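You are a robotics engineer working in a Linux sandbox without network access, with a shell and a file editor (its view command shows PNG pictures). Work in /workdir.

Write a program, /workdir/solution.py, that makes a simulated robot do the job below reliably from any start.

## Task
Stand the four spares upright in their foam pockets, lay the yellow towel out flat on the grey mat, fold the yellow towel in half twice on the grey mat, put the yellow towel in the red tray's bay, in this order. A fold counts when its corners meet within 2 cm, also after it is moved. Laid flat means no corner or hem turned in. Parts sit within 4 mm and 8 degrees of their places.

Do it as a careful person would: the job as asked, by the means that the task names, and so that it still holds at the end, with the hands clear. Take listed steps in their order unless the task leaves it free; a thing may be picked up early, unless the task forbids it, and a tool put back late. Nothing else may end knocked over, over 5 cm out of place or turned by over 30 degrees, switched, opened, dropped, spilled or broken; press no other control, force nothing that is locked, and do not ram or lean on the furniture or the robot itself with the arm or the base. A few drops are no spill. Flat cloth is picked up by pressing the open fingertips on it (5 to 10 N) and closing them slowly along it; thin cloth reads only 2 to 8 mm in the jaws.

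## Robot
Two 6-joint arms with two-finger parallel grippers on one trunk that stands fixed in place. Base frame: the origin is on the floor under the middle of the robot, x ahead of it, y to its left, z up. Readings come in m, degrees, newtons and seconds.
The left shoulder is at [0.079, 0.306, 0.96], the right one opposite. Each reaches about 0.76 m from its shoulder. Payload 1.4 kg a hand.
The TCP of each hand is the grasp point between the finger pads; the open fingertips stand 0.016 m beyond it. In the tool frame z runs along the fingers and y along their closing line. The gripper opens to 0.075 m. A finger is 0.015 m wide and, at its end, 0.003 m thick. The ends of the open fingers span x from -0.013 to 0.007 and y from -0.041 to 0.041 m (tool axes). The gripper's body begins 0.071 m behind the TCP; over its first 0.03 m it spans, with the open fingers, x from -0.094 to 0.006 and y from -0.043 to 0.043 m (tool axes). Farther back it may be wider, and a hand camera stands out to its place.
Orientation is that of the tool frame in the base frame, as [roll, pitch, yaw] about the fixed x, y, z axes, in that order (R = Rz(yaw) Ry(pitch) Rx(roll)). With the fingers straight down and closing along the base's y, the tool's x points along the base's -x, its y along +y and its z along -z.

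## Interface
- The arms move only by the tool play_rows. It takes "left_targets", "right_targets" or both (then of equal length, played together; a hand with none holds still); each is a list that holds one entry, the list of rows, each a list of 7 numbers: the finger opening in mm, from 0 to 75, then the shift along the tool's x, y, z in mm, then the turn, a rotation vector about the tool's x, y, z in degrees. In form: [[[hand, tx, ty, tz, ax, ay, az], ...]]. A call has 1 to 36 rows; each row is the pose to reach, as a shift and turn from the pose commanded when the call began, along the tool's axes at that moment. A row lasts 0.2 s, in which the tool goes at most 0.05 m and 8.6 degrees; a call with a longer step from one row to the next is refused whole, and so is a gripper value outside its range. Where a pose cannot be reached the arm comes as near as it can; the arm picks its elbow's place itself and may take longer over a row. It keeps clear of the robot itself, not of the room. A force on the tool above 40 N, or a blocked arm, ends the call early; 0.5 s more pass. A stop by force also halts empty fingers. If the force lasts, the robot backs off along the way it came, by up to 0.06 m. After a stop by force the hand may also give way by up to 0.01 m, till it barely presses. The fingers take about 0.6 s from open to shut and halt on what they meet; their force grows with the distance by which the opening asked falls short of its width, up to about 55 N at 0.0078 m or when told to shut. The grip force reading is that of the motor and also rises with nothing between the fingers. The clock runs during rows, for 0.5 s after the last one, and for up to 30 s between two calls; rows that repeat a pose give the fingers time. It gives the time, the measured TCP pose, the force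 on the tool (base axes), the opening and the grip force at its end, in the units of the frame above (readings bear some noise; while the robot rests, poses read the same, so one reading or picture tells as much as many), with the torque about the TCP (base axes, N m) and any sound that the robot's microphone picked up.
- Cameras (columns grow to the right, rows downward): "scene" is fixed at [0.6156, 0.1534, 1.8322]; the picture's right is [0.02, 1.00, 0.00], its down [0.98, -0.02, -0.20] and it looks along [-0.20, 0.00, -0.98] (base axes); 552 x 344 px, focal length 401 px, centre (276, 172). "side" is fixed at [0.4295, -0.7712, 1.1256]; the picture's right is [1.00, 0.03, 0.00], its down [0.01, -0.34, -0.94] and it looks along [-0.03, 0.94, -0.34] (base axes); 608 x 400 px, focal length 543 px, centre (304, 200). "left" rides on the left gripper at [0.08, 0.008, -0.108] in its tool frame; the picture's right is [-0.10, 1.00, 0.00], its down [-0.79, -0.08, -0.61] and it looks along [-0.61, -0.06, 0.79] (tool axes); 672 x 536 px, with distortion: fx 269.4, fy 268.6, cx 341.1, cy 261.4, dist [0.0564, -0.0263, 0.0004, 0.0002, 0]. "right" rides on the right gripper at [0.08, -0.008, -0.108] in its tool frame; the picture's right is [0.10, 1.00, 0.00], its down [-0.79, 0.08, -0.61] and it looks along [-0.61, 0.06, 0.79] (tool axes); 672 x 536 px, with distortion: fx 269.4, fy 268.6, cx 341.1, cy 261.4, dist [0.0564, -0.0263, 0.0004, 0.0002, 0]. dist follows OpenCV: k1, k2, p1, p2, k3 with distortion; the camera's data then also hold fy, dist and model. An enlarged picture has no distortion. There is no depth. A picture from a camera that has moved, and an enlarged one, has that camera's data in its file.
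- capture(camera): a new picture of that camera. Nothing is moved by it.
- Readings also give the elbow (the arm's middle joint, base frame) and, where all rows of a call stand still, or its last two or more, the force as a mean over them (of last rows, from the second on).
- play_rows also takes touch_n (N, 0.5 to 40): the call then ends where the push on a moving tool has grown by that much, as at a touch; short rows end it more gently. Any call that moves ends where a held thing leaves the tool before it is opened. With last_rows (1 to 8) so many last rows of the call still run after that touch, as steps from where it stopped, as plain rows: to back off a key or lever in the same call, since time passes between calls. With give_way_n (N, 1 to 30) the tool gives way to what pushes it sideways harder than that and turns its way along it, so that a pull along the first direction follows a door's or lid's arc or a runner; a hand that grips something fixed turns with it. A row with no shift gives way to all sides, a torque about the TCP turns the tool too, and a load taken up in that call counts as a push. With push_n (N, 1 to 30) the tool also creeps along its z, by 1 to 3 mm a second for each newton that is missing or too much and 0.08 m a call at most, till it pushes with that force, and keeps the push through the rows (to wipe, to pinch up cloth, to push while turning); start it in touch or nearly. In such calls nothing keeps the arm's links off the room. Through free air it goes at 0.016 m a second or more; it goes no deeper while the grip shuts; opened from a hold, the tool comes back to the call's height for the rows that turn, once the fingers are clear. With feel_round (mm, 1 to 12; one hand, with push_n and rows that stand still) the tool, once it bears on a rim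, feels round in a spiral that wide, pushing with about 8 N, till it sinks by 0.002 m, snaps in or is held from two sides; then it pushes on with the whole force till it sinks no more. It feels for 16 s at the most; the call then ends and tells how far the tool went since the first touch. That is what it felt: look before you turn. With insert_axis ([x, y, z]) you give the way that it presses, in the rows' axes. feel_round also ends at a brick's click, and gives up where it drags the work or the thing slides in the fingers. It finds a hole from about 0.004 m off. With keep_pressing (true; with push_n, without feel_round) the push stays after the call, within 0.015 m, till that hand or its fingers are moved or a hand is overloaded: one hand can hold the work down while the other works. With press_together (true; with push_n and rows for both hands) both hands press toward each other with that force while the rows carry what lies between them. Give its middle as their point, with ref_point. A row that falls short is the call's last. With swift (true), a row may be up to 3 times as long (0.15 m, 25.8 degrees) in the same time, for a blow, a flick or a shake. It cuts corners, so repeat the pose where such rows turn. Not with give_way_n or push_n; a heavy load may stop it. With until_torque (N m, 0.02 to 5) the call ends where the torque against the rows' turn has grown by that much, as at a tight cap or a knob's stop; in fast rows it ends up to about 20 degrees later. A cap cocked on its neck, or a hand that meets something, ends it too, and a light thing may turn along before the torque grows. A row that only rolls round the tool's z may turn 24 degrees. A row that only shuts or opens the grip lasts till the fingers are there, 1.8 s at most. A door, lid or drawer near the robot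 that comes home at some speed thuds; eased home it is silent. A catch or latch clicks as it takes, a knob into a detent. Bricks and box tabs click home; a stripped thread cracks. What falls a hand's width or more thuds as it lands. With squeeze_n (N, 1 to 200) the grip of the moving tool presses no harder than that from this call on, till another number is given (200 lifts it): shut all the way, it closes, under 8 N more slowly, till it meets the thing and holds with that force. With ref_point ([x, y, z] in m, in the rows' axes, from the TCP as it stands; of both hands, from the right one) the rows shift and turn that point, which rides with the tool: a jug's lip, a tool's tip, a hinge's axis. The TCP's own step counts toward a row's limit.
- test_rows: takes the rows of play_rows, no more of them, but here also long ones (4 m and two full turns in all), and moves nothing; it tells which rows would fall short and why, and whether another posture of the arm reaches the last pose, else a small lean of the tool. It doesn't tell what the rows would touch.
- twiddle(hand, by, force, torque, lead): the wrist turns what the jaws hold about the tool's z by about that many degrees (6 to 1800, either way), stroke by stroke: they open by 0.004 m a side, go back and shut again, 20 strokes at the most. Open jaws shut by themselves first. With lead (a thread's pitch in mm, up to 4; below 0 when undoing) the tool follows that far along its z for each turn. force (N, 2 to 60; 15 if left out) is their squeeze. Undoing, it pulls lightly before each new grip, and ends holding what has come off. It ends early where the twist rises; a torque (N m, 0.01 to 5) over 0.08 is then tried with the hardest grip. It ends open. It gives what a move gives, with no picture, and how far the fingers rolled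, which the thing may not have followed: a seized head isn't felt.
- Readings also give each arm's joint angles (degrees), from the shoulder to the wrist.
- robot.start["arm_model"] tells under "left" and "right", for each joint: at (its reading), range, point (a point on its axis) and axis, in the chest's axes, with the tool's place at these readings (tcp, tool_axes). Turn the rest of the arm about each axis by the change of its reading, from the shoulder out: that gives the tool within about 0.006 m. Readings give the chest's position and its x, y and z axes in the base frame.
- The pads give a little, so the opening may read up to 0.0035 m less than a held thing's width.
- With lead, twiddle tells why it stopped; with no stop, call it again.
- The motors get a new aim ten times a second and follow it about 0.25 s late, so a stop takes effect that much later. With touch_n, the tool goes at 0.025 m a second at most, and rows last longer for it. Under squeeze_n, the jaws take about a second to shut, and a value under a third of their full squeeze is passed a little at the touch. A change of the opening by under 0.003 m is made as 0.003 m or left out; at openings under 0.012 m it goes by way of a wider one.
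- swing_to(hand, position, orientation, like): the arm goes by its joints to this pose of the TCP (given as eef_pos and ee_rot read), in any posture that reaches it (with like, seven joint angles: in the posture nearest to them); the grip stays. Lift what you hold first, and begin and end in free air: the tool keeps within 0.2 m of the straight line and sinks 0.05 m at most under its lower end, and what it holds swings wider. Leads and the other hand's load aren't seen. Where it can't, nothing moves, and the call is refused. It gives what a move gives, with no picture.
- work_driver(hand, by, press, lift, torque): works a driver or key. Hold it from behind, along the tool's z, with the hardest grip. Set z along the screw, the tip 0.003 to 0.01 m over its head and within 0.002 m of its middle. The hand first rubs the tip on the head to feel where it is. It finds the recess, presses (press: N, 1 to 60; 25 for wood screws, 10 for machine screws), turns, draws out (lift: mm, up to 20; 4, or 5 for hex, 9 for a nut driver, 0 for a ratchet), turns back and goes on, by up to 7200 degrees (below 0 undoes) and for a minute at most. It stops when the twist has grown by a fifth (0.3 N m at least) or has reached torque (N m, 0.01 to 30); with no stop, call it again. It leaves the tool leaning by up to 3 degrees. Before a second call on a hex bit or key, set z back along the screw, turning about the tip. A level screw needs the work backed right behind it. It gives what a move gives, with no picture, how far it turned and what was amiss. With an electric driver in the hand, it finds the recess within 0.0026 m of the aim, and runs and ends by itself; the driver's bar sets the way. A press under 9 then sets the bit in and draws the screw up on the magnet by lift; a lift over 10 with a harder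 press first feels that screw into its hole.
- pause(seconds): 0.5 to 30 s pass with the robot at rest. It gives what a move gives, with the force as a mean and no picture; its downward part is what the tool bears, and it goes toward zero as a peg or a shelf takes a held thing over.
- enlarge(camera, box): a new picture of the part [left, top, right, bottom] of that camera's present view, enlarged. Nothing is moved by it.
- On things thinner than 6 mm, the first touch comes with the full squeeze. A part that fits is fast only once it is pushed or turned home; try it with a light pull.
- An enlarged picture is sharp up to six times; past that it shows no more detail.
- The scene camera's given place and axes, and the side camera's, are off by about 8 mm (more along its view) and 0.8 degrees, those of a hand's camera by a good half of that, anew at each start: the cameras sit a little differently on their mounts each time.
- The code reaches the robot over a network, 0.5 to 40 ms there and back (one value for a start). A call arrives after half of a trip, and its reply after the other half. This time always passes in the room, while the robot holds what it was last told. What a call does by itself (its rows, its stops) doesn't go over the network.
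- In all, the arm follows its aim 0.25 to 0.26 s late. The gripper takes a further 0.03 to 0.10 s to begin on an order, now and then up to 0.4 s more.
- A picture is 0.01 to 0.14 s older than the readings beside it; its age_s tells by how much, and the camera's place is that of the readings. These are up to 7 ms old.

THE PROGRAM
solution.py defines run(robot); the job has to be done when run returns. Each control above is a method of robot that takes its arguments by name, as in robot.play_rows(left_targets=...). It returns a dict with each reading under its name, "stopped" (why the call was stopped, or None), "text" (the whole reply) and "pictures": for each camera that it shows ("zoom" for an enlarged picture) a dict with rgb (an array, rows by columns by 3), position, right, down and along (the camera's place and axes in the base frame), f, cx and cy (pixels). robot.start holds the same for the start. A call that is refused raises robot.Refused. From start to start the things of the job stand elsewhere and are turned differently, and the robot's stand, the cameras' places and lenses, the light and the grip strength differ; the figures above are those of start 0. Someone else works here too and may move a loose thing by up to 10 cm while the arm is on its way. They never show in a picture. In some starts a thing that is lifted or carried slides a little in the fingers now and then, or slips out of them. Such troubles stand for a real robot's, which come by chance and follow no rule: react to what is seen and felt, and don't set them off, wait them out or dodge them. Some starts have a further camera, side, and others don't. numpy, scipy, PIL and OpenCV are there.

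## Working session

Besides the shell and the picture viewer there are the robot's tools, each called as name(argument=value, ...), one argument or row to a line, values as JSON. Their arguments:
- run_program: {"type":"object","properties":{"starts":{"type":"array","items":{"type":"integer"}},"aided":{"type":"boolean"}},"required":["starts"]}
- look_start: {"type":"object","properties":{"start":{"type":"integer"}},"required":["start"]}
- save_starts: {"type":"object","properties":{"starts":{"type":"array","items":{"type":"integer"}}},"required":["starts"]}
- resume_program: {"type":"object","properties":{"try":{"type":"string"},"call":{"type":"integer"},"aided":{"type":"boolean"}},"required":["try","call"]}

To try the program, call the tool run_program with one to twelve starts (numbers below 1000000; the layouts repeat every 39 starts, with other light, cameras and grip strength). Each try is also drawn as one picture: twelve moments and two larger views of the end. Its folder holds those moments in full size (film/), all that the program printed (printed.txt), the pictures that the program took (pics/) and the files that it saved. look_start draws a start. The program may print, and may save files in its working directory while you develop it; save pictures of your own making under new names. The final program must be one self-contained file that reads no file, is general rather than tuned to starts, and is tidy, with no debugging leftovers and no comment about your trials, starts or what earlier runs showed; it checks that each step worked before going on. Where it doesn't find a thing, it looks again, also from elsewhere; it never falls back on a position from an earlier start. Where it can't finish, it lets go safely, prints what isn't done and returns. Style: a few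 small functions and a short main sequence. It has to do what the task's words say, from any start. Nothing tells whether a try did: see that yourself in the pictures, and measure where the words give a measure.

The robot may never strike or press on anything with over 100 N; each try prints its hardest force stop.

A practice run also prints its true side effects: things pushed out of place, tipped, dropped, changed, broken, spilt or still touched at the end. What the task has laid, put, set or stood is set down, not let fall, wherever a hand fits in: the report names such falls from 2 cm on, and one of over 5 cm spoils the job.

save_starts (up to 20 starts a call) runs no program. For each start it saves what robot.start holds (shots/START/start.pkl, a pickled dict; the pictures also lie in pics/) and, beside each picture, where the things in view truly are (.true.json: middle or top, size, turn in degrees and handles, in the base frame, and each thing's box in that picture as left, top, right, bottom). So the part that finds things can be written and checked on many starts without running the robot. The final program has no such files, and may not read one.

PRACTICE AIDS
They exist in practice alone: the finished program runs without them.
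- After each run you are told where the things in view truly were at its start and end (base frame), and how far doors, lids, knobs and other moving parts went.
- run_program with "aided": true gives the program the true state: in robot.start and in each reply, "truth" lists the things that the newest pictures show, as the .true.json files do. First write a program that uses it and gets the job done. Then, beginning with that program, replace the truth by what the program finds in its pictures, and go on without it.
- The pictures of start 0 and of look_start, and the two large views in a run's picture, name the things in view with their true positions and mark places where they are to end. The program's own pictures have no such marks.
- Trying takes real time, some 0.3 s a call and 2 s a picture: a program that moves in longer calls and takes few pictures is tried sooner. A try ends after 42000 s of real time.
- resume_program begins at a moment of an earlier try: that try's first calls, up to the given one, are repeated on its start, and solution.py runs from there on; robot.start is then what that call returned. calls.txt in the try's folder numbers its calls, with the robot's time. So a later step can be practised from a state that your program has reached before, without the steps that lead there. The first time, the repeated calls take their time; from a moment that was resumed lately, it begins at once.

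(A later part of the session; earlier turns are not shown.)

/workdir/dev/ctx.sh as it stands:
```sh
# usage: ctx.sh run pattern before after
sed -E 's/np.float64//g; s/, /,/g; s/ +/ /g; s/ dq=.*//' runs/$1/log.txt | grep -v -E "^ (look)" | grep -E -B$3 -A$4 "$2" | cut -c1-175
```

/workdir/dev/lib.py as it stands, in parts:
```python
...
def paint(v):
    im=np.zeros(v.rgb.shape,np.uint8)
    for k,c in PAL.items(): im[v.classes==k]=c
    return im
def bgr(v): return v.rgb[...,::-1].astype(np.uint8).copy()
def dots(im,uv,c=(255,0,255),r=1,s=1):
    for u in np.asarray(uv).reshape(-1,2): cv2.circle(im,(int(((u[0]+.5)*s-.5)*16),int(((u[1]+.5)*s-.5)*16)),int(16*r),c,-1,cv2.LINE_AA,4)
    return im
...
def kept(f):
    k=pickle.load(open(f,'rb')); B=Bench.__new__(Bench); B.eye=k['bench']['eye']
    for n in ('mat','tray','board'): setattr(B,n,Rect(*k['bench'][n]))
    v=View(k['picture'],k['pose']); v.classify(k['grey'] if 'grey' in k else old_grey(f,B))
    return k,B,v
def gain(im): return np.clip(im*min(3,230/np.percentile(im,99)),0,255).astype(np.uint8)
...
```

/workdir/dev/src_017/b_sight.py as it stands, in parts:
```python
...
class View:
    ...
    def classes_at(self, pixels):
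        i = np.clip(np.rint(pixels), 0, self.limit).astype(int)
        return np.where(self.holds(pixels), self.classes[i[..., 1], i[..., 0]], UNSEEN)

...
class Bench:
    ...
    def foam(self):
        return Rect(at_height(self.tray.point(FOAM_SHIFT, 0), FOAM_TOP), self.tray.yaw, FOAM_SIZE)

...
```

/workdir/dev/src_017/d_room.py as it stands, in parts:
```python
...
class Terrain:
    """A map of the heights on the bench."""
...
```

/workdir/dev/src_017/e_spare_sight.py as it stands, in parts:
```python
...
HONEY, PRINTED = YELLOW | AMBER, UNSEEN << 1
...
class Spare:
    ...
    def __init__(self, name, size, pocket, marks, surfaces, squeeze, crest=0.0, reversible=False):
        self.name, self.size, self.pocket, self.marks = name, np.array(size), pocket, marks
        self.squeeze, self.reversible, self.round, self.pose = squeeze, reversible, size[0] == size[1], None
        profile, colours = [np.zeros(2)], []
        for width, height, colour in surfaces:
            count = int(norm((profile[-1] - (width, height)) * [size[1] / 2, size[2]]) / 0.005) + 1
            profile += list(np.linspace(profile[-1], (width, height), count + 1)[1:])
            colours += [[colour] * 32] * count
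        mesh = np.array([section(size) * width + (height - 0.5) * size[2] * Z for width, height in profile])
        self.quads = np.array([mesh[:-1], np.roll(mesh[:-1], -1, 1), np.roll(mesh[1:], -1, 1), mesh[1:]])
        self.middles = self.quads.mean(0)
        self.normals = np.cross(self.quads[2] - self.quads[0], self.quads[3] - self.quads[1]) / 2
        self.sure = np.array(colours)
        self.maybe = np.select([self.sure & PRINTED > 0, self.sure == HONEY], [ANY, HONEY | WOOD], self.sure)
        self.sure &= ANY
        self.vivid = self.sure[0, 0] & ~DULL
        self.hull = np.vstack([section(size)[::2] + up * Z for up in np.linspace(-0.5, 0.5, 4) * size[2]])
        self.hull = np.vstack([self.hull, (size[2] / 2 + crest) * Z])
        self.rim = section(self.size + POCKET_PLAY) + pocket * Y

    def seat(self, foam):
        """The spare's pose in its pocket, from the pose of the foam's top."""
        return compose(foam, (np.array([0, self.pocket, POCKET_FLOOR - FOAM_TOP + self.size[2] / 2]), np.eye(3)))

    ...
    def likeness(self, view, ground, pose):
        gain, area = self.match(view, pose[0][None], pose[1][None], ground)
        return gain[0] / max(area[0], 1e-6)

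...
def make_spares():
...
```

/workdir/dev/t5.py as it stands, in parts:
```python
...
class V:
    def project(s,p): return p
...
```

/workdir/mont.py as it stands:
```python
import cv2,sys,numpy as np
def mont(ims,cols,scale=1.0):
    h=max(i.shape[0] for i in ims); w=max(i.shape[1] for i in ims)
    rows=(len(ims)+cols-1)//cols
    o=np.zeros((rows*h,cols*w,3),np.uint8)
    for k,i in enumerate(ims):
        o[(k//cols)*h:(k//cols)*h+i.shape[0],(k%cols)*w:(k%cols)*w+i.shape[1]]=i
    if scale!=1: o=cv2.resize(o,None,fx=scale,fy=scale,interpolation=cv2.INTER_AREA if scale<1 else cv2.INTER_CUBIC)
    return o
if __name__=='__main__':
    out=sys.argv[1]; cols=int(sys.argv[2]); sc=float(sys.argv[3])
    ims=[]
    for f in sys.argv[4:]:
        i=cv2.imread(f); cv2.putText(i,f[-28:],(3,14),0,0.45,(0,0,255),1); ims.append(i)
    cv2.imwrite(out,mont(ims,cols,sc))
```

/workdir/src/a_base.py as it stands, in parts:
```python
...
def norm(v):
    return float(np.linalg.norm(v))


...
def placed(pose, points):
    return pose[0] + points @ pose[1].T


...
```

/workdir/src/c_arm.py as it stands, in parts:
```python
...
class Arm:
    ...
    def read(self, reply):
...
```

```bash
cd /workdir && ls runs/017_start4 | grep -v pkl; sh dev/ctx.sh 017_start1 "left the tool" 12 8 | cut -c1-230; sh dev/ctx.sh 017_start3 "did not get round" 16 3 | cut -c1-230;  sh dev/ctx.sh 017_start22 "did not get round" 16 3 | cut -c1-230
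```

```text
calls.txt
film
film.png
log.txt
pics
printed.txt
solution.py
 view 110 near
 find capacitor [0.5821 0.4673 0.7667] [(0,1.86),(0,1.78),(0,1.75),(90,0.61),(90,-0.05),(98,0.53),(89,-0.07),(180,1.14)]
SPARE approach capacitor t=271.4 at [0.581 0.467 0.77 ] tilt 0.2 seat [246.7 741.6 4.5] False | true tilt 0 foot 0.744 err [ 0.3 -0.5 1.5]
plan capacitor left stand price 0.40 tries 1 pick tilt 22 place tilt 23 open 0.020 [0.2939 0.1009 0.76 ]
 t=274.6 left p=[0.5825 0.466 0.7772] e=[ 0.3 -1. 0.9] r=[ 0. 0.1 -0.4] tilt=22 F=[ 0.8 -0.1 1.3] w=0.049 g=0.1
 grip 275.5 [(0.0287,50.9)] None
 t=277.0 left p=[0.5815 0.4661 0.7946] e=[-1.3 -0. -4.5] r=[-0.1 0.5 0.1] tilt=22 F=[-0.2 0.2 -3.1] w=0.0287 g=49.1
 view 111 left
 view 112 near
 hold 0.92 [ 1.4 -0.5 6.1] [ 1.3 -17. -0.2] 0.0287
SPARE hold capacitor t=277.0 at [0.58 0.465 0.78 ] tilt 16.2 seat [246.1 739.8 14.4] False | true tilt 0 foot 0.744 err [ 2.9 -1.4 11.3]
plan capacitor left stand price 0.00 tries 1 pick tilt 22 place tilt 6 open 0.021 [0.2939 0.1009 0.76 ]
STOP stopped in row 7 (left hand): the held thing left the tool; the commanded pose is now the measured one
 t=279.8 left p=[0.49 0.4313 0.8051] e=[193. 333.5 3. ] r=[ -5.3 -13.3 51.4] tilt=19 F=[1. 0.5 0.3] w=0.0 g=34.6
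 grip 280.7 [(0.029,0.1)] None
 t=283.2 left p=[0.4901 0.4318 0.857 ] e=[0.3 0.3 1.9] r=[0.1 0.2 0.7] tilt=5 F=[-5.8 -0.2 -1.4] w=0.029 g=0.0
TROUBLE 283.2 the capacitor is not in the fingers
 t=288.6 left p=[0.1107 0.5107 0.9851] e=[-1.6 -2.9 5.1] r=[0.2 0.3 0.2] tilt=0 F=[ 0.7 -0.6 -2.4] w=0.029 g=0.1
 view 113 zoom
 view 114 zoom
 find crimp box [ 0.3323 -0.2216 0.757 ] [(0,0.94),(22,1.3),(18,1.04),(90,0.87),(90,0.66),(114,1.01),(66,1.04),(180,0.69)]
 line 0.72 foam [-0. 0.3 0.1]
TRIAL jar ok true 0.741 1 back 0.003 dip 0.005 over 0.009 lean 0.14 sq 30 dirtool 28 dirout 154 n 8 dz 3.3 off [ 2. 0.2 -0.6] tilt 0.3 yaw -44.4 slip 0.4
 grip 187.4 [(0.0496,0.1)] None
 t=189.0 right p=[ 0.3442 -0.1679 0.8087] e=[1.7 0.1 1.3] r=[ 0.1 -0.5 0.6] tilt=1 F=[-1.5 0.9 -2. ] w=0.0496 g=0.0
plan solder reel left stand price 0.48 tries 1 pick tilt 1 place tilt 0 open 0.020 [0.3205 0.0911 0.752 ]
 t=193.2 right p=[ 0.271 -0.3573 0.9827] e=[-1.7 -0.8 2.7] r=[-0.3 -0.5 -0.1] tilt=1 F=[ 0. 0.8 -2.7] w=0.0496 g=0.0
 t=199.2 left p=[0.5537 0.4661 0.8167] e=[4.1 1. 4.1] r=[ 0.2 -1.2 -0.4] tilt=4 F=[-8. -2.1 0.2] w=0.0551 g=0.0
 view 77 left
 view 78 near
 find solder reel [0.5514 0.464 0.7607] [(0,1.65),(0,1.64),(11,1.04),(90,0.84),(59,1.26)]
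SPARE approach solder reel t=199.2 at [0.551 0.464 0.763] tilt 0.3 seat [213.4 579.7 5.4] False | true tilt 0 foot 0.744 err [-1.7 0.8 2.4]
plan solder reel left stand price 0.57 tries 1 pick tilt 0 place tilt 0 open 0.020 [0.3205 0.0911 0.752 ]
 t=202.2 left p=[0.5517 0.4643 0.7612] e=[ 2.5 -1.1 -4.2] r=[-0.1 -0.2 0.2] tilt=1 F=[-4.1 -1.4 0.6] w=0.0551 g=0.2
 t=203.0 left p=[0.5472 0.4651 0.7574] e=[-2. -0.3 -8. ] r=[-0.2 0.5 0.7] tilt=1 F=[ 7.4 2. -1.3] w=0.0551 g=0.1
 grip 203.9 [(0.0651,0.0)] None
 t=205.4 left p=[0.5509 0.4673 0.8152] e=[0.9 0.6 2.5] r=[ 0.1 -0.1 0.2] tilt=3 F=[ 0.9 0.4 -1.7] w=0.0651 g=0.1
TROUBLE 205.4 the fingers did not get round the solder reel
 t=211.4 left p=[0.1139 0.5127 0.985 ] e=[ 1.3 -0.9 5. ] r=[ 1. -0.1 -0.5] tilt=1 F=[ 0.5 0. -1.9] w=0.0651 g=0.1
 view 79 zoom
 view 80 zoom
 line 0.58 foam [-0.2 0.1 1.3]
TRIAL capacitor ok true 0.741 0 back 0.005 dip 0.003 over 0.009 lean 0.22 sq 30 dirtool 162 dirout 25 n 8 dz 2.3 off [ 2.1 0.7 -5.5] tilt 3.8 yaw 75.2 slip 3.4
 grip 231.1 [(0.0382,1.0)] None
 t=232.7 right p=[ 0.349 -0.2771 0.8096] e=[ 3.4 -1.4 1.7] r=[ 0. -0.5 -0.1] tilt=0 F=[ 0.7 0.5 -1.7] w=0.038 g=0.0
plan flux jar left stand price 0.72 tries 1 pick tilt 26 place tilt 23 open 0.020 [0.3429 0.0689 0.7517]
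 t=236.7 right p=[ 0.2734 -0.3559 0.9819] e=[0.9 0.8 1.9] r=[-0.4 -0.5 -0. ] tilt=1 F=[-1.1 0.3 -1.4] w=0.038 g=0.1
 t=241.3 left p=[0.6616 0.3123 0.8042] e=[-1.5 -1.1 3.1] r=[ 0.1 -0.2 0. ] tilt=27 F=[-2. -0.2 1.2] w=0.0621 g=0.0
 view 100 left
 view 101 near
 find flux jar [0.662 0.3115 0.7536] [(0,1.62),(1,1.6),(1,1.56),(90,0.76),(90,-0.98),(71,0.7),(105,-1.02),(180,-0.49)]
SPARE approach flux jar t=241.3 at [0.664 0.313 0.751] tilt 0.4 seat [316.7 475.3 -6.7] False | true tilt 0 foot 0.735 err [ 1.9 -0.2 -1. ]
plan flux jar left stand price 0.86 tries 1 pick tilt 23 place tilt 23 open 0.020 [0.3429 0.0689 0.7517]
 t=245.1 left p=[0.6629 0.3129 0.7451] e=[-2.1 0. -3.4] r=[-0.1 0.5 -0.1] tilt=22 F=[-8.2 0.8 1.2] w=0.0621 g=0.1
 t=245.8 left p=[0.6723 0.3127 0.7547] e=[ 7.3 -0.2 6.3] r=[ 0. -1.5 0. ] tilt=24 F=[-2.4 0. -1.1] w=0.0621 g=0.1
 grip 246.8 [(0.072,0.1)] None
 t=248.3 left p=[0.676 0.311 0.8118] e=[ 1.8 -1.1 6.1] r=[-0.1 -0.6 0.2] tilt=27 F=[-4.2 0.6 -1.7] w=0.072 g=0.1
TROUBLE 248.3 the fingers did not get round the flux jar
 t=252.9 left p=[0.1119 0.5132 0.979 ] e=[-0.4 -0.4 -1. ] r=[-0.2 0.4 0. ] tilt=0 F=[-0.3 -3.2 -1.9] w=0.072 g=0.0
 view 102 zoom
 view 103 zoom
```

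```bash
cd /workdir && grep -n "MOVED" runs/01[0-7]_start*/log.txt | cut -c1-150 | head; grep -n "not where" runs/01[0-7]_start*/log.txt | cut -c1-150; grep -E "^SPARE|TROUBLE" runs/017_start22/log.txt | grep -E "jar|TROUBLE" | head -12 | cut -c1-200; cat runs/017_start4/printed.txt | tail; cat runs/017_start4/calls.txt | sed -n 1,5p | cut -c1-200
```

```text
runs/015_start0/log.txt:26:MOVED [np.float64(0.18806306306306306), np.float64(0.04329004329004329)]
runs/015_start0/log.txt:151:MOVED [np.float64(0.16216216216216217), np.float64(0.05194805194805195)]
runs/015_start0/log.txt:232:MOVED [np.float64(0.15427927927927929), np.float64(0.049783549783549784)]
runs/015_start0/log.txt:345:MOVED [np.float64(0.14301801801801803), np.float64(0.045454545454545456)]
runs/015_start0/log.txt:398:MOVED [np.float64(0.15653153153153154), np.float64(0.05194805194805195)]
runs/015_start0/log.txt:482:MOVED [np.float64(0.15202702702702703), np.float64(0.047619047619047616)]
runs/015_start0/log.txt:573:MOVED [np.float64(0.12837837837837837), np.float64(0.04329004329004329)]
runs/015_start0/log.txt:700:MOVED [np.float64(0.12274774774774774), np.float64(0.05411255411255411)]
runs/015_start1/log.txt:26:MOVED [np.float64(0.1768018018018018), np.float64(0.07575757575757576)]
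runs/015_start1/log.txt:104:MOVED [np.float64(0.17792792792792791), np.float64(0.07142857142857142)]
runs/015_start1/log.txt:136:TROUBLE 81.1 the flux jar is not where it was seen
runs/015_start14/log.txt:281:TROUBLE 170.6 the capacitor is not where it was seen
runs/015_start2/log.txt:569:TROUBLE 309.5 the capacitor is not where it was seen
runs/015_start2/log.txt:599:TROUBLE 331.1 the crimp box is not where it was seen
runs/015_start22/log.txt:543:TROUBLE 315.1 the capacitor is not where it was seen
runs/017_start2/log.txt:237:TROUBLE the towel is not where it was seen
runs/017_start22/log.txt:188:TROUBLE 123.2 the flux jar is not where it was seen
runs/017_start6/log.txt:492:TROUBLE the towel is not where it was seen
SPARE survey flux jar t=41.2 at [0.637 0.38  0.758] tilt 15.5 seat [289.7 541.7  -0.1] False | true tilt 17 foot 0.734 err [ 0.1 -0.5  0.6]
TROUBLE 123.2 the flux jar is not where it was seen
SPARE survey flux jar t=149.4 at [0.662 0.311 0.754] tilt 4.4 seat [314.9 474.1  -4.1] False | true tilt 0 foot 0.735 err [ 0.  -1.4  1.6]
SPARE approach flux jar t=241.3 at [0.664 0.313 0.751] tilt 0.4 seat [316.7 475.3  -6.7] False | true tilt 0 foot 0.735 err [ 1.9 -0.2 -1. ]
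TROUBLE 248.3 the fingers did not get round the flux jar
SPARE survey flux jar t=273.0 at [0.662 0.312 0.754] tilt 3.8 seat [316.1 474.2  -3.8] False | true tilt 0 foot 0.735 err [-0.1 -1.4  1.9]
SPARE approach flux jar t=281.4 at [0.663 0.312 0.752] tilt 0.5 seat [317.  475.   -5.9] False | true tilt 0 foot 0.735 err [ 0.8 -0.6 -0.3]
SPARE hold flux jar t=288.8 at [0.661 0.31  0.771] tilt 0.7 seat [315.3 473.   13.4] False | true tilt 1 foot 0.751 err [3.1 0.5 3. ]
SPARE hold flux jar t=295.4 at [0.342 0.069 0.781] tilt 0.8 seat [ -3.5 231.8  23.8] False | true tilt 0 foot 0.765 err [ 0.3  0.2 -0.5]
SPARE released flux jar t=299.7 at [0.343 0.068 0.751] tilt 0.6 seat [ -2.8 230.4  -7.1] False | true tilt 0 foot 0.735 err [ 1.  -0.1 -1.5]
SPARE approach flux jar t=310.6 at [0.343 0.069 0.753] tilt 0.7 seat [ -2.7 231.2  -5.1] False | true tilt 0 foot 0.735 err [1.1 0.6 0.6]
SPARE hold flux jar t=316.0 at [0.342 0.067 0.769] tilt 0.3 seat [ -3.6 229.5  11.2] False | true tilt 1 foot 0.752 err [ 1.2  1.9 -0.1]
Trying again: the solder reel is not in the fingers
Trying again: the capacitor is not in the fingers
Trying again: the capacitor cannot be taken where it lies
Trying again: the crimp box cannot be taken where it lies
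Trying again: the crimp box cannot be taken where it lies
Trying again: the crimp box cannot be taken where it lies
Trying again: the capacitor cannot be taken where it lies
1 3.4 s play_rows
2 3.4 s capture
3 10.2 s play_rows
4 10.2 s capture
5 10.3 s capture
```

```bash
cd /workdir && cat dev/lib.py dev/show.py; sed -n 1,60p dev/t31.py; ls runs/017_start4/*.pkl | wc -l
```

```text
import sys,glob,json,re,pickle; sys.path[:0]=['/workdir/dev','/workdir']
for _f in sorted(glob.glob('/workdir/src/[a-z]_*.py')): exec(compile(open(_f).read(),_f,'exec'))
from mont import mont
from vis0 import load,truth
np.set_printoptions(precision=4,suppress=True,linewidth=200)
def note(*a): pass
PAL={GREY:(128,128,128),DARK:(30,30,30),WHITE:(255,255,255),WOOD:(130,180,220),RED:(0,0,255),PALE:(150,200,120),YELLOW:(0,220,255),GREEN:(0,160,0),BLUE:(255,60,0),NAVY:(120,40,0),AMBER:(0,130,255)}
def paint(v):
    im=np.zeros(v.rgb.shape,np.uint8)
    for k,c in PAL.items(): im[v.classes==k]=c
    return im
def bgr(v): return v.rgb[...,::-1].astype(np.uint8).copy()
def dots(im,uv,c=(255,0,255),r=1,s=1):
    for u in np.asarray(uv).reshape(-1,2): cv2.circle(im,(int(((u[0]+.5)*s-.5)*16),int(((u[1]+.5)*s-.5)*16)),int(16*r),c,-1,cv2.LINE_AA,4)
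    return im
class Obj: pass
def old_grey(f,B):
    d=f.rsplit('/',1)[0]; tag=f.split('_')[-1][:-4]
    if tag=='near': tag=glob.glob(f"{d}/v{int(f.split('/v')[-1][:3])-1:03d}_*")[0].split('_')[-1][:-4]
    k=pickle.load(open(sorted(glob.glob(f'{d}/v*_{tag}.pkl'))[0],'rb')); return View(k['picture'],k['pose']).find_grey(B.mat.centre,0.42)
def kept(f):
    k=pickle.load(open(f,'rb')); B=Bench.__new__(Bench); B.eye=k['bench']['eye']
    for n in ('mat','tray','board'): setattr(B,n,Rect(*k['bench'][n]))
    v=View(k['picture'],k['pose']); v.classify(k['grey'] if 'grey' in k else old_grey(f,B))
    return k,B,v
def gain(im): return np.clip(im*min(3,230/np.percentile(im,99)),0,255).astype(np.uint8)
def own_corners(k,B):
    M=np.array(k['truth']['grey mat']['top']); return B.mat.centre+(np.array(k['truth']['yellow towel']['own_corners'])-M)@B.mat.axes.T
import sys,pickle,glob,cv2,numpy as np
sys.path[:0]=['/workdir']
from mont import mont
def show(d,ids,cols=4,size=400,out='v/a.png',gain=True):
    ims=[]
    for f in sorted(glob.glob(d+'/v*.pkl')):
        n=int(f.split('/v')[-1][:3]); tag=f.split('_')[-1][:-4]
        if n in ids or tag in ids:
            k=pickle.load(open(f,'rb')); im=k['picture']['rgb'][...,::-1].copy()
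            if gain: im=np.clip(im*min(3,230/np.percentile(im,99)),0,255).astype(np.uint8)
            im=cv2.resize(im,None,fx=size/im.shape[1],fy=size/im.shape[1],interpolation=cv2.INTER_AREA)
            cv2.putText(im,f"{d.split('start')[-1]}:{n} {tag} t={k['t']}",(3,14),0,0.45,(0,0,255),1); ims.append(im)
    return ims
if __name__=='__main__':
    cols=int(sys.argv[1]); size=int(sys.argv[2]); ims=[]
    for spec in sys.argv[3:]:
        d,ids=spec.split(':'); ids=[int(i) if i.isdigit() else i for i in ids.split(',')]
        ims+=show('runs/'+d,ids,size=size)
    cv2.imwrite('v/a.png',mont(ims,cols))
exec(open('/workdir/dev/lib.py').read())
ims=[]
for f in ('015_start1/v007_zoom','015_start22/v007_zoom','015_start12/v007_zoom'):
    k,B,v=kept(f'runs/{f}.pkl'); ims+=[gain(bgr(v)),paint(v)]; print(v.rgb.shape)
cv2.imwrite('v/a.png',mont(ims,2))
TN={'crimp box':'crimp box','flux jar':'flux jar','solder reel':'small solder reel','capacitor':'white run capacitor'}
S=make_spares()
for k in range(26):
    pic=pickle.load(open(f'shots/{k}/start.pkl','rb'))['pictures']['scene']; T=truth(k); M=np.array(T['grey mat']['top'])
    try: B=Bench(pic)
    except Exception as e: print(k,e); continue
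    v=View(pic,B.eye).classify(B.grey); ground=Terrain(B,S); out=f'{k}'; others=[]
    for s in S:
        if TN[s.name] not in T: continue
        c=B.mat.centre+(np.array(T[TN[s.name]]['centre'])-M)@B.mat.axes.T
        out+=f' {s.name[:4]} {[round(1000*norm(p-c)) for p in s.sightings(v,ground,others)]}'; others.append(c)
    print(out)
245
```

```bash
cd /workdir && sed -n 336,362p runs/017_start4/log.txt | cut -c1-200; python3 dev/show.py 4 420 017_start4:85,86,87,88,89,90,91,92,106,107,108,109
```

```text
TROUBLE 227.9 the solder reel is not in the fingers
   t=232.1 right p=[ 0.2719 -0.3569  0.9796] e=[-0.6 -0.4 -0.4] r=[-0.2  0.3  0.1] tilt=0 F=[-2.5  1.3 -2.6] w=0.035 g=0.1 dq=[0.1 0.1 0.  0.1 0.3 0. ]
   view 85 zoom
   view 86 zoom
   find crimp box [ 0.3222 -0.222   0.757 ] [(0, 0.75), (1, 1.53), (30, 1.27), (90, 0.86), (90, 0.65), (91, 0.96), (89, 0.99), (180, 1.41)]
   find flux jar [ 0.3226 -0.164   0.7577] [(0, 1.45), (10, 1.35), (10, 1.32), (90, -0.06), (90, -1.13), (54, 0.38), (121, -1.18), (180, -0.98)]
survey foam [-1.3 -0.7  0. ] 0.52
   view 87 zoom
   find solder reel [0.2878 0.1009 0.766 ] [(0, -1.05), (52, -0.75), (59, -0.64), (90, -0.04), (93, -0.08)]
   view 88 zoom
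   view 89 zoom
   find solder reel [0.5737 0.5739 0.8885] [(0, -0.83), (46, -0.71), (49, -0.42), (90, -0.04), (88, 0.04)]
   view 90 zoom
   find solder reel [0.5478 0.6328 0.8751] [(0, -0.93), (46, -0.59), (60, -0.25), (90, 0.14), (86, 0.07)]
   view 91 zoom
   find solder reel [0.5393 0.663  0.8456] [(0, -0.98), (42, -0.55), (55, -0.44), (90, 0.11), (85, 0.08)]
   view 92 zoom
   find solder reel [0.306  0.0173 0.7523] [(0, 1.28), (12, 1.43), (12, 1.24), (90, 0.66), (48, 0.81)]
   view 93 zoom
   find capacitor [0.3282 0.478  0.7657] [(1, 1.86), (1, 1.79), (1, 1.75), (90, 0.02), (90, 0.04), (94, 0.05), (83, -0.23), (179, 0.89)]
SPARE survey crimp box t=232.1 at [ 0.324 -0.221  0.758] tilt 1.3 seat [3.  1.7 1.4] True | true tilt 0 foot 0.741 err [0.1 0.6 1.4]
SPARE survey flux jar t=232.1 at [ 0.322 -0.164  0.757] tilt 0.0 seat [ 0.9  0.8 -0.3] True | true tilt 0 foot 0.741 err [-0.2 -0.3 -0.7]
SPARE survey solder reel t=232.1 at [0.306 0.018 0.755] tilt 11.9 seat [-15.7 128.3  -2.9] False | true tilt 0 foot 0.735 err [2.2 3.3 3.1]
SPARE survey capacitor t=232.1 at [0.328 0.478 0.766] tilt 0.5 seat [  8.  754.8  -0.3] False | true tilt 0 foot 0.744 err [-0.3  1.7 -3.3]
plan capacitor left stand price 0.02 tries 1 pick tilt 1 place tilt 0 open 0.020 [0.2906 0.1069 0.76  ]
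   t=240.6 left p=[0.3255 0.4764 0.8095] e=[-0.8 -0.8 -0.2] r=[-0.4  0.2  0. ] tilt=1 F=[ 0.3 -0.7  2.3] w=0.049 g=0.1 dq=[-0.1  0.1 -0.1  0.3 -0.2 -0.1]
   look left 114 d [1.1 1.  2.2] [ 0.1 -0.3 -0.4] sd [0.5 0.8 0.9]
```

View /workdir/v/a.png

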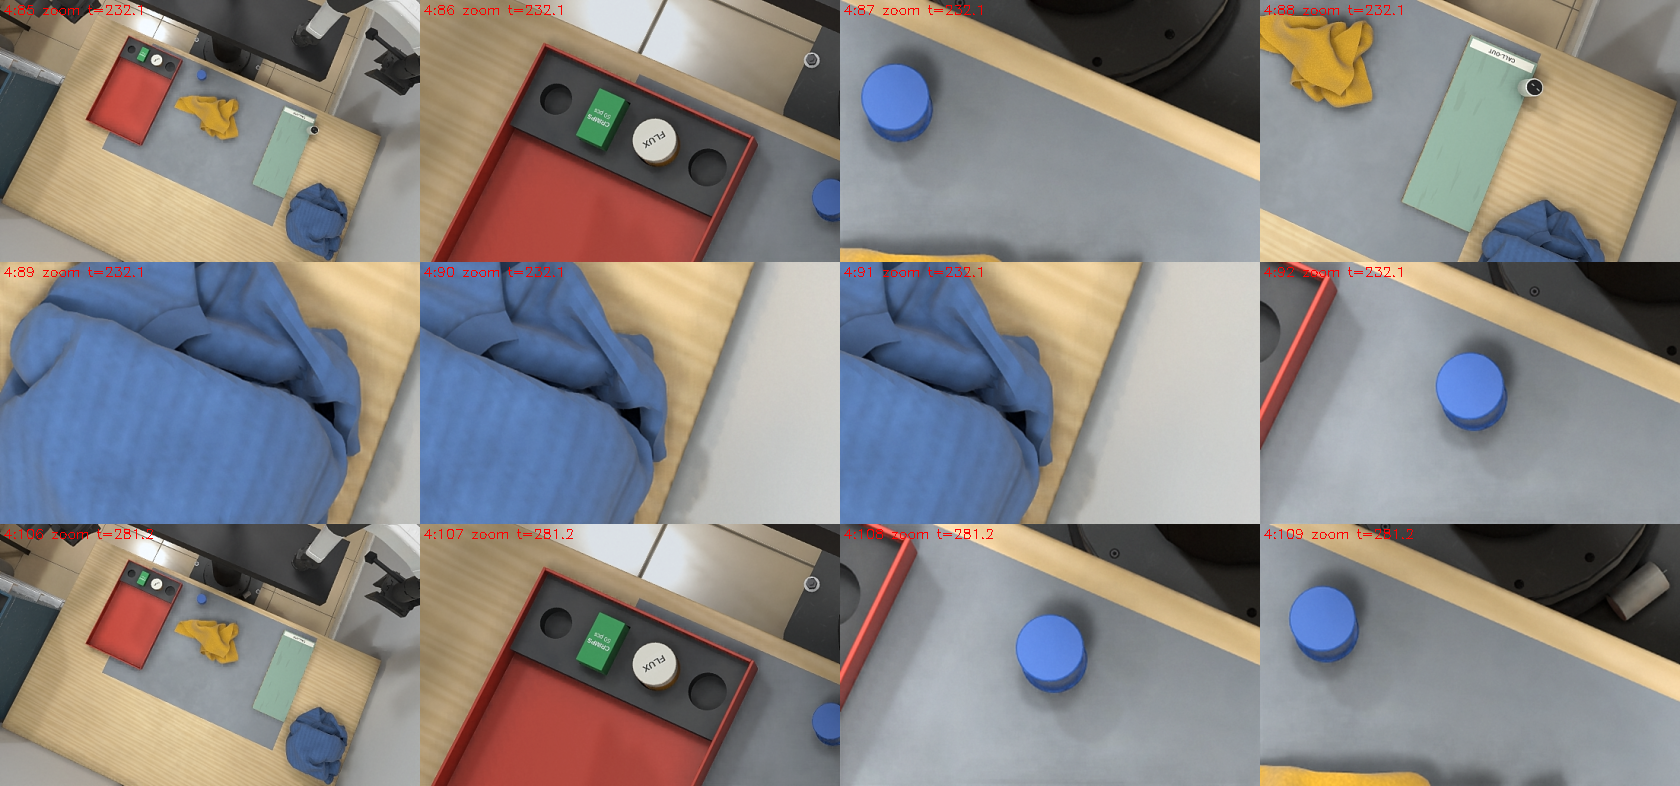

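```bash
cd /workdir && cat > dev/t37.py <<'E'
exec(open('/workdir/dev/lib.py').read())
TN={'crimp box':'crimp box','flux jar':'flux jar','solder reel':'small solder reel','capacitor':'white run capacitor'}
res={}
for d in sorted(glob.glob('runs/01[57]_start*')):
    L=open(d+'/log.txt').read().split('\n'); last=None
    for l in L:
        if l.startswith('   view') and 'zoom' in l: last=int(l.split()[1])
        if l.startswith('survey foam'):
            k,B,v=kept(glob.glob(f'{d}/v{last:03d}_*')[0]); S=make_spares(); g=Terrain(B,S); M=np.array(k['truth']['grey mat']['top'])
            for s in S:
                t=k['truth'].get(TN[s.name]); seat=s.seat(B.foam.pose)
                if not t: continue
                c=B.mat.centre+(np.array(t['centre'])-M)@B.mat.axes.T; dist=norm((c-seat[0])[:2])
                kind='in' if dist<0.006 and t['foot_top_z'][0]<0.745 else 'near' if dist<0.03 else 'away'
                res.setdefault((s.name,kind),[]).append(round(float(s.likeness(v,g,seat)),2))
for k,v in sorted(res.items()): print(k,len(v),sorted(v)[:8],sorted(v)[-5:])
E
python3 dev/t37.py
```

```text
('capacitor', 'away') 107 [-0.77, -0.75, -0.72, -0.72, -0.71, -0.7, -0.7, -0.7] [0.1, 0.1, 0.1, 0.1, 0.13]
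('capacitor', 'in') 14 [-0.04, 0.03, 0.05, 0.68, 0.7, 0.7, 0.71, 0.71] [0.76, 0.77, 0.77, 0.81, 0.82]
('crimp box', 'away') 54 [-0.5, -0.5, -0.5, -0.5, -0.5, -0.49, -0.48, -0.48] [-0.27, -0.27, -0.27, -0.27, -0.27]
('crimp box', 'in') 55 [0.58, 0.6, 0.65, 0.66, 0.67, 0.68, 0.68, 0.68] [0.84, 0.85, 0.86, 0.86, 0.88]
('crimp box', 'near') 12 [0.61, 0.61, 0.62, 0.63, 0.65, 0.65, 0.85, 0.85] [0.85, 0.85, 0.85, 0.85, 0.93]
('flux jar', 'away') 66 [-0.56, -0.56, -0.56, -0.56, -0.56, -0.56, -0.56, -0.56] [-0.39, -0.39, -0.39, -0.39, -0.39]
('flux jar', 'in') 55 [0.43, 0.45, 0.45, 0.45, 0.71, 0.71, 0.73, 0.74] [0.89, 0.9, 0.9, 0.94, 0.94]
('solder reel', 'away') 69 [-0.99, -0.99, -0.99, -0.99, -0.99, -0.99, -0.99, -0.99] [-0.85, -0.85, -0.85, -0.85, -0.85]
('solder reel', 'in') 39 [0.21, 0.21, 0.35, 0.46, 0.46, 0.46, 0.48, 0.52] [0.94, 0.96, 0.96, 0.96, 0.97]
('solder reel', 'near') 13 [0.48, 0.48, 0.48, 0.51, 0.51, 0.52, 0.52, 0.56] [0.56, 0.56, 0.56, 0.79, 0.79]
```

```bash
cd /workdir && cat > dev/t38.py <<'E'
exec(open('/workdir/dev/lib.py').read())
TN={'crimp box':'crimp box','flux jar':'flux jar','solder reel':'small solder reel','capacitor':'white run capacitor'}
ims=[]
for d in sorted(glob.glob('runs/01[57]_start*')):
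    L=open(d+'/log.txt').read().split('\n'); last=None; done=set()
    for l in L:
        if l.startswith('   view') and 'zoom' in l: last=int(l.split()[1])
        if l.startswith('survey foam'):
            k,B,v=kept(glob.glob(f'{d}/v{last:03d}_*')[0]); S=make_spares(); g=Terrain(B,S); M=np.array(k['truth']['grey mat']['top'])
            for s in S:
                t=k['truth'].get(TN[s.name]); seat=s.seat(B.foam.pose)
                if not t: continue
                c=B.mat.centre+(np.array(t['centre'])-M)@B.mat.axes.T; dist=norm((c-seat[0])[:2])
                if dist<0.006 and t['foot_top_z'][0]<0.745 and s.likeness(v,g,seat)<0.4 and s.name not in done:
                    done.add(s.name); print(d,last,s.name,s.likeness(v,g,seat),((c-seat[0])*1000).round(1),s.fit(v,g,seat,[.015,.015,.1])[0]); a=dots(gain(bgr(v)),v.project(placed(seat,s.hull))); ims+=[a,paint(v)]
cv2.imwrite('v/a.png',mont(ims,4))
E
python3 dev/t38.py
```

```text
runs/015_start1 157 solder reel 0.2075745795912174 [ 5.3 -0.9  7. ] 0.46867691818123414
runs/015_start14 179 solder reel 0.35011076418069326 [0.7 3.7 7. ] 0.7006052967432933
runs/015_start3 155 capacitor 0.03370445008050442 [-0.5  0.9  3. ] 0.4497884554878434
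runs/017_start3 180 capacitor 0.04748176902288949 [0.8 2.4 3. ] 0.34306614202122915
```

View /workdir/v/a.png

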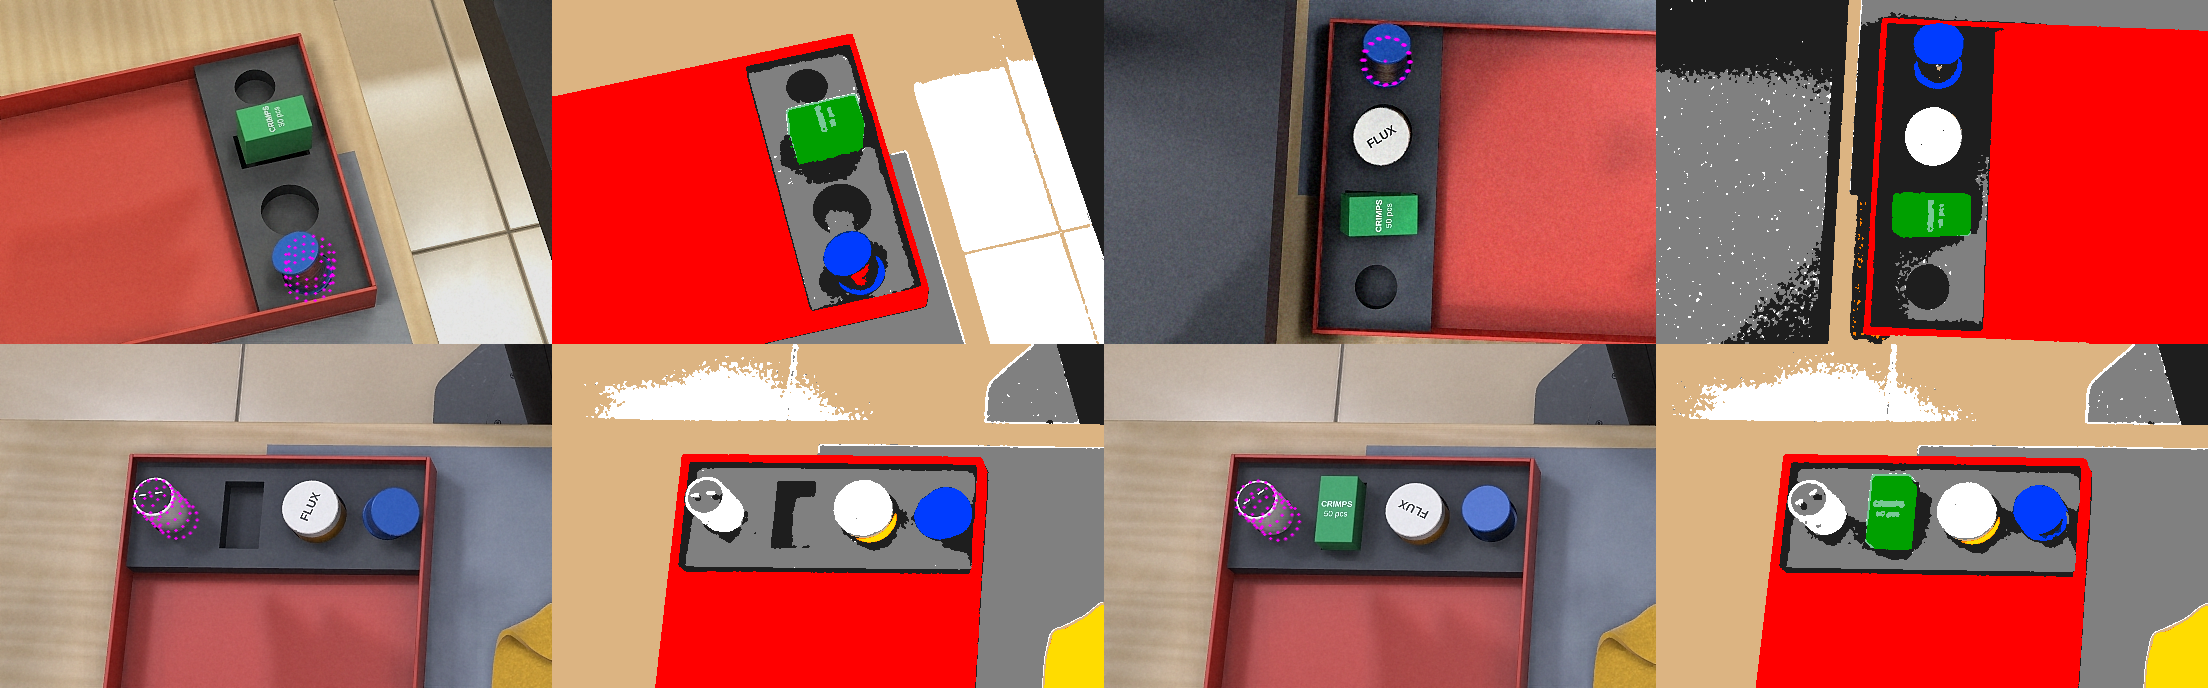

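```bash
cd /workdir && python3 - <<'E'
s=open('src/e_spare_sight.py').read()
s=s.replace("""        self.maybe = np.select([self.sure & PRINTED > 0, self.sure == HONEY], [ANY, HONEY | WOOD], self.sure)
""","""        self.maybe = np.select([self.sure & PRINTED > 0, self.sure == HONEY, self.sure == DARK],
                               [ANY, HONEY | WOOD, DARK | GREY], self.sure)
""")
open('src/e_spare_sight.py','w').write(s)
s=open('dev/t37.py').read()
s=s.replace("res.setdefault((s.name,kind),[]).append(round(float(s.likeness(v,g,seat)),2))","""res.setdefault((s.name,kind),[]).append(round(float(s.likeness(v,g,seat)),2))
                pts=placed(seat,s.middles[s.middles[...,2]>0]); res.setdefault((s.name,kind,'share'),[]).append(round(float(np.mean(v.classes_at(v.project(pts))==s.marks[0])),2))""")
open('dev/t37.py','w').write(s)
E
python3 dev/t37.py; ls dev; sed -n 1,40p dev/t33.py
```

```text
('capacitor', 'away') 107 [-0.6, -0.6, -0.59, -0.59, -0.59, -0.59, -0.59, -0.58] [0.2, 0.2, 0.2, 0.2, 0.23]
('capacitor', 'away', 'share') 107 [0.0, 0.0, 0.0, 0.0, 0.0, 0.0, 0.0, 0.0] [0.01, 0.01, 0.01, 0.01, 0.01]
('capacitor', 'in') 14 [0.3, 0.33, 0.43, 0.69, 0.7, 0.7, 0.71, 0.74] [0.76, 0.77, 0.77, 0.81, 0.82]
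('capacitor', 'in', 'share') 14 [0.48, 0.48, 0.51, 0.51, 0.53, 0.53, 0.53, 0.54] [0.54, 0.54, 0.54, 0.55, 0.56]
('crimp box', 'away') 54 [-0.5, -0.5, -0.5, -0.5, -0.5, -0.49, -0.48, -0.48] [-0.27, -0.27, -0.27, -0.27, -0.27]
('crimp box', 'away', 'share') 54 [0.0, 0.0, 0.0, 0.0, 0.0, 0.0, 0.0, 0.0] [0.0, 0.0, 0.0, 0.0, 0.0]
('crimp box', 'in') 55 [0.58, 0.6, 0.65, 0.66, 0.67, 0.68, 0.68, 0.68] [0.84, 0.85, 0.86, 0.86, 0.88]
('crimp box', 'in', 'share') 55 [0.68, 0.69, 0.7, 0.7, 0.7, 0.7, 0.7, 0.71] [0.88, 0.88, 0.89, 0.9, 0.91]
('crimp box', 'near') 12 [0.61, 0.61, 0.62, 0.63, 0.65, 0.65, 0.85, 0.85] [0.85, 0.85, 0.85, 0.85, 0.93]
('crimp box', 'near', 'share') 12 [0.79, 0.81, 0.82, 0.83, 0.83, 0.83, 0.83, 0.83] [0.83, 0.83, 0.83, 0.84, 0.99]
('flux jar', 'away') 66 [-0.56, -0.56, -0.56, -0.56, -0.56, -0.56, -0.56, -0.56] [-0.39, -0.39, -0.39, -0.39, -0.39]
('flux jar', 'away', 'share') 66 [0.0, 0.0, 0.0, 0.0, 0.0, 0.0, 0.0, 0.0] [0.0, 0.0, 0.0, 0.0, 0.0]
('flux jar', 'in') 55 [0.43, 0.45, 0.45, 0.45, 0.71, 0.71, 0.73, 0.74] [0.89, 0.9, 0.9, 0.94, 0.94]
('flux jar', 'in', 'share') 55 [0.72, 0.72, 0.72, 0.72, 0.76, 0.77, 0.81, 0.82] [0.93, 0.93, 0.93, 0.93, 0.94]
('solder reel', 'away') 69 [-0.99, -0.99, -0.99, -0.99, -0.99, -0.99, -0.99, -0.99] [-0.85, -0.85, -0.85, -0.85, -0.85]
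('solder reel', 'away', 'share') 69 [0.0, 0.0, 0.0, 0.0, 0.0, 0.0, 0.0, 0.0] [0.0, 0.0, 0.0, 0.0, 0.0]
('solder reel', 'in') 39 [0.21, 0.21, 0.35, 0.46, 0.46, 0.46, 0.48, 0.52] [0.94, 0.96, 0.96, 0.96, 0.97]
('solder reel', 'in', 'share') 39 [0.62, 0.62, 0.76, 0.77, 0.77, 0.77, 0.79, 0.79] [0.94, 0.94, 0.97, 0.98, 0.99]
('solder reel', 'near') 13 [0.48, 0.48, 0.48, 0.51, 0.51, 0.52, 0.52, 0.56] [0.56, 0.56, 0.56, 0.79, 0.79]
('solder reel', 'near', 'share') 13 [0.63, 0.64, 0.64, 0.65, 0.66, 0.66, 0.76, 0.82] [0.82, 0.82, 0.82, 0.85, 0.86]
__pycache__
aid.py
an1.py
an2.py
an3.py
an4.py
an5.py
crop.py
ctx.sh
fake.py
fl.sh
head.py
kin.py
lg.sh
lib.py
mot.py
old_towel.py
poses.pkl
show.py
src_012
src_013
src_015
src_017
t1.py
t10.py
t11.py
t12.py
t13.py
t14.py
t15.py
t16.py
t17.py
t18.py
t19.py
t2.py
t20.py
t21.py
t22.py
t23.py
t24.py
t25.py
t26.py
t27.py
t28.py
t29.py
t3.py
t30.py
t31.py
t32.py
t33.py
t34.py
t35.py
t36.py
t37.py
t38.py
t4.py
t5.py
t6.py
t7.py
t8.py
t9.py
top.py
vis0.py
zoomv.py
exec(open('/workdir/dev/lib.py').read())
for d in sorted(glob.glob('runs/013_start*')):
    out=[]
    for f in sorted(glob.glob(d+'/v*_zoom.pkl')):
        k=pickle.load(open(f,'rb'))
        if k['picture']['f']<700 or int(f.split('/v')[-1][:3])<26: continue
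        for h,a in k['arms'].items():
            if 0.86<a['pose'][0][2]<0.92 and a['pose'][0][0]>0.45:
                k,B,v=kept(f); o=Outline(v); way=unit([0.22,0.26*SIDE[h],0]); C=own_corners(k,B); p=a['pose'][0]
                c=min(o.corners(),key=lambda c:c.point@way+0.015*min(c.flaw,4))
                out.append(f"{f.split('/v')[-1][:3]}{h[0]} hold{1000*np.linalg.norm(C-p,axis=1).min():.0f} D{1000*(p-c.point)@way:.0f} tip{1000*np.linalg.norm((C-c.point)[:,:2],axis=1).min():.0f} f{c.flaw:.1f}")
    if out: print(d[5:],' | '.join(out))
    fs=glob.glob(d+'/v026_zoom.pkl')
    if fs:
        k,B,v=kept(fs[0]); o=Outline(v); C=own_corners(k,B)
        print('    first',[(round(float(c.flaw),1),round(1000*norm(c.point-o.centre)),int(np.linalg.norm((C-c.point)[:,:2],axis=1).argmin()),round(1000*np.linalg.norm((C-c.point)[:,:2],axis=1).min())) for c in o.corners()[:5]])
```

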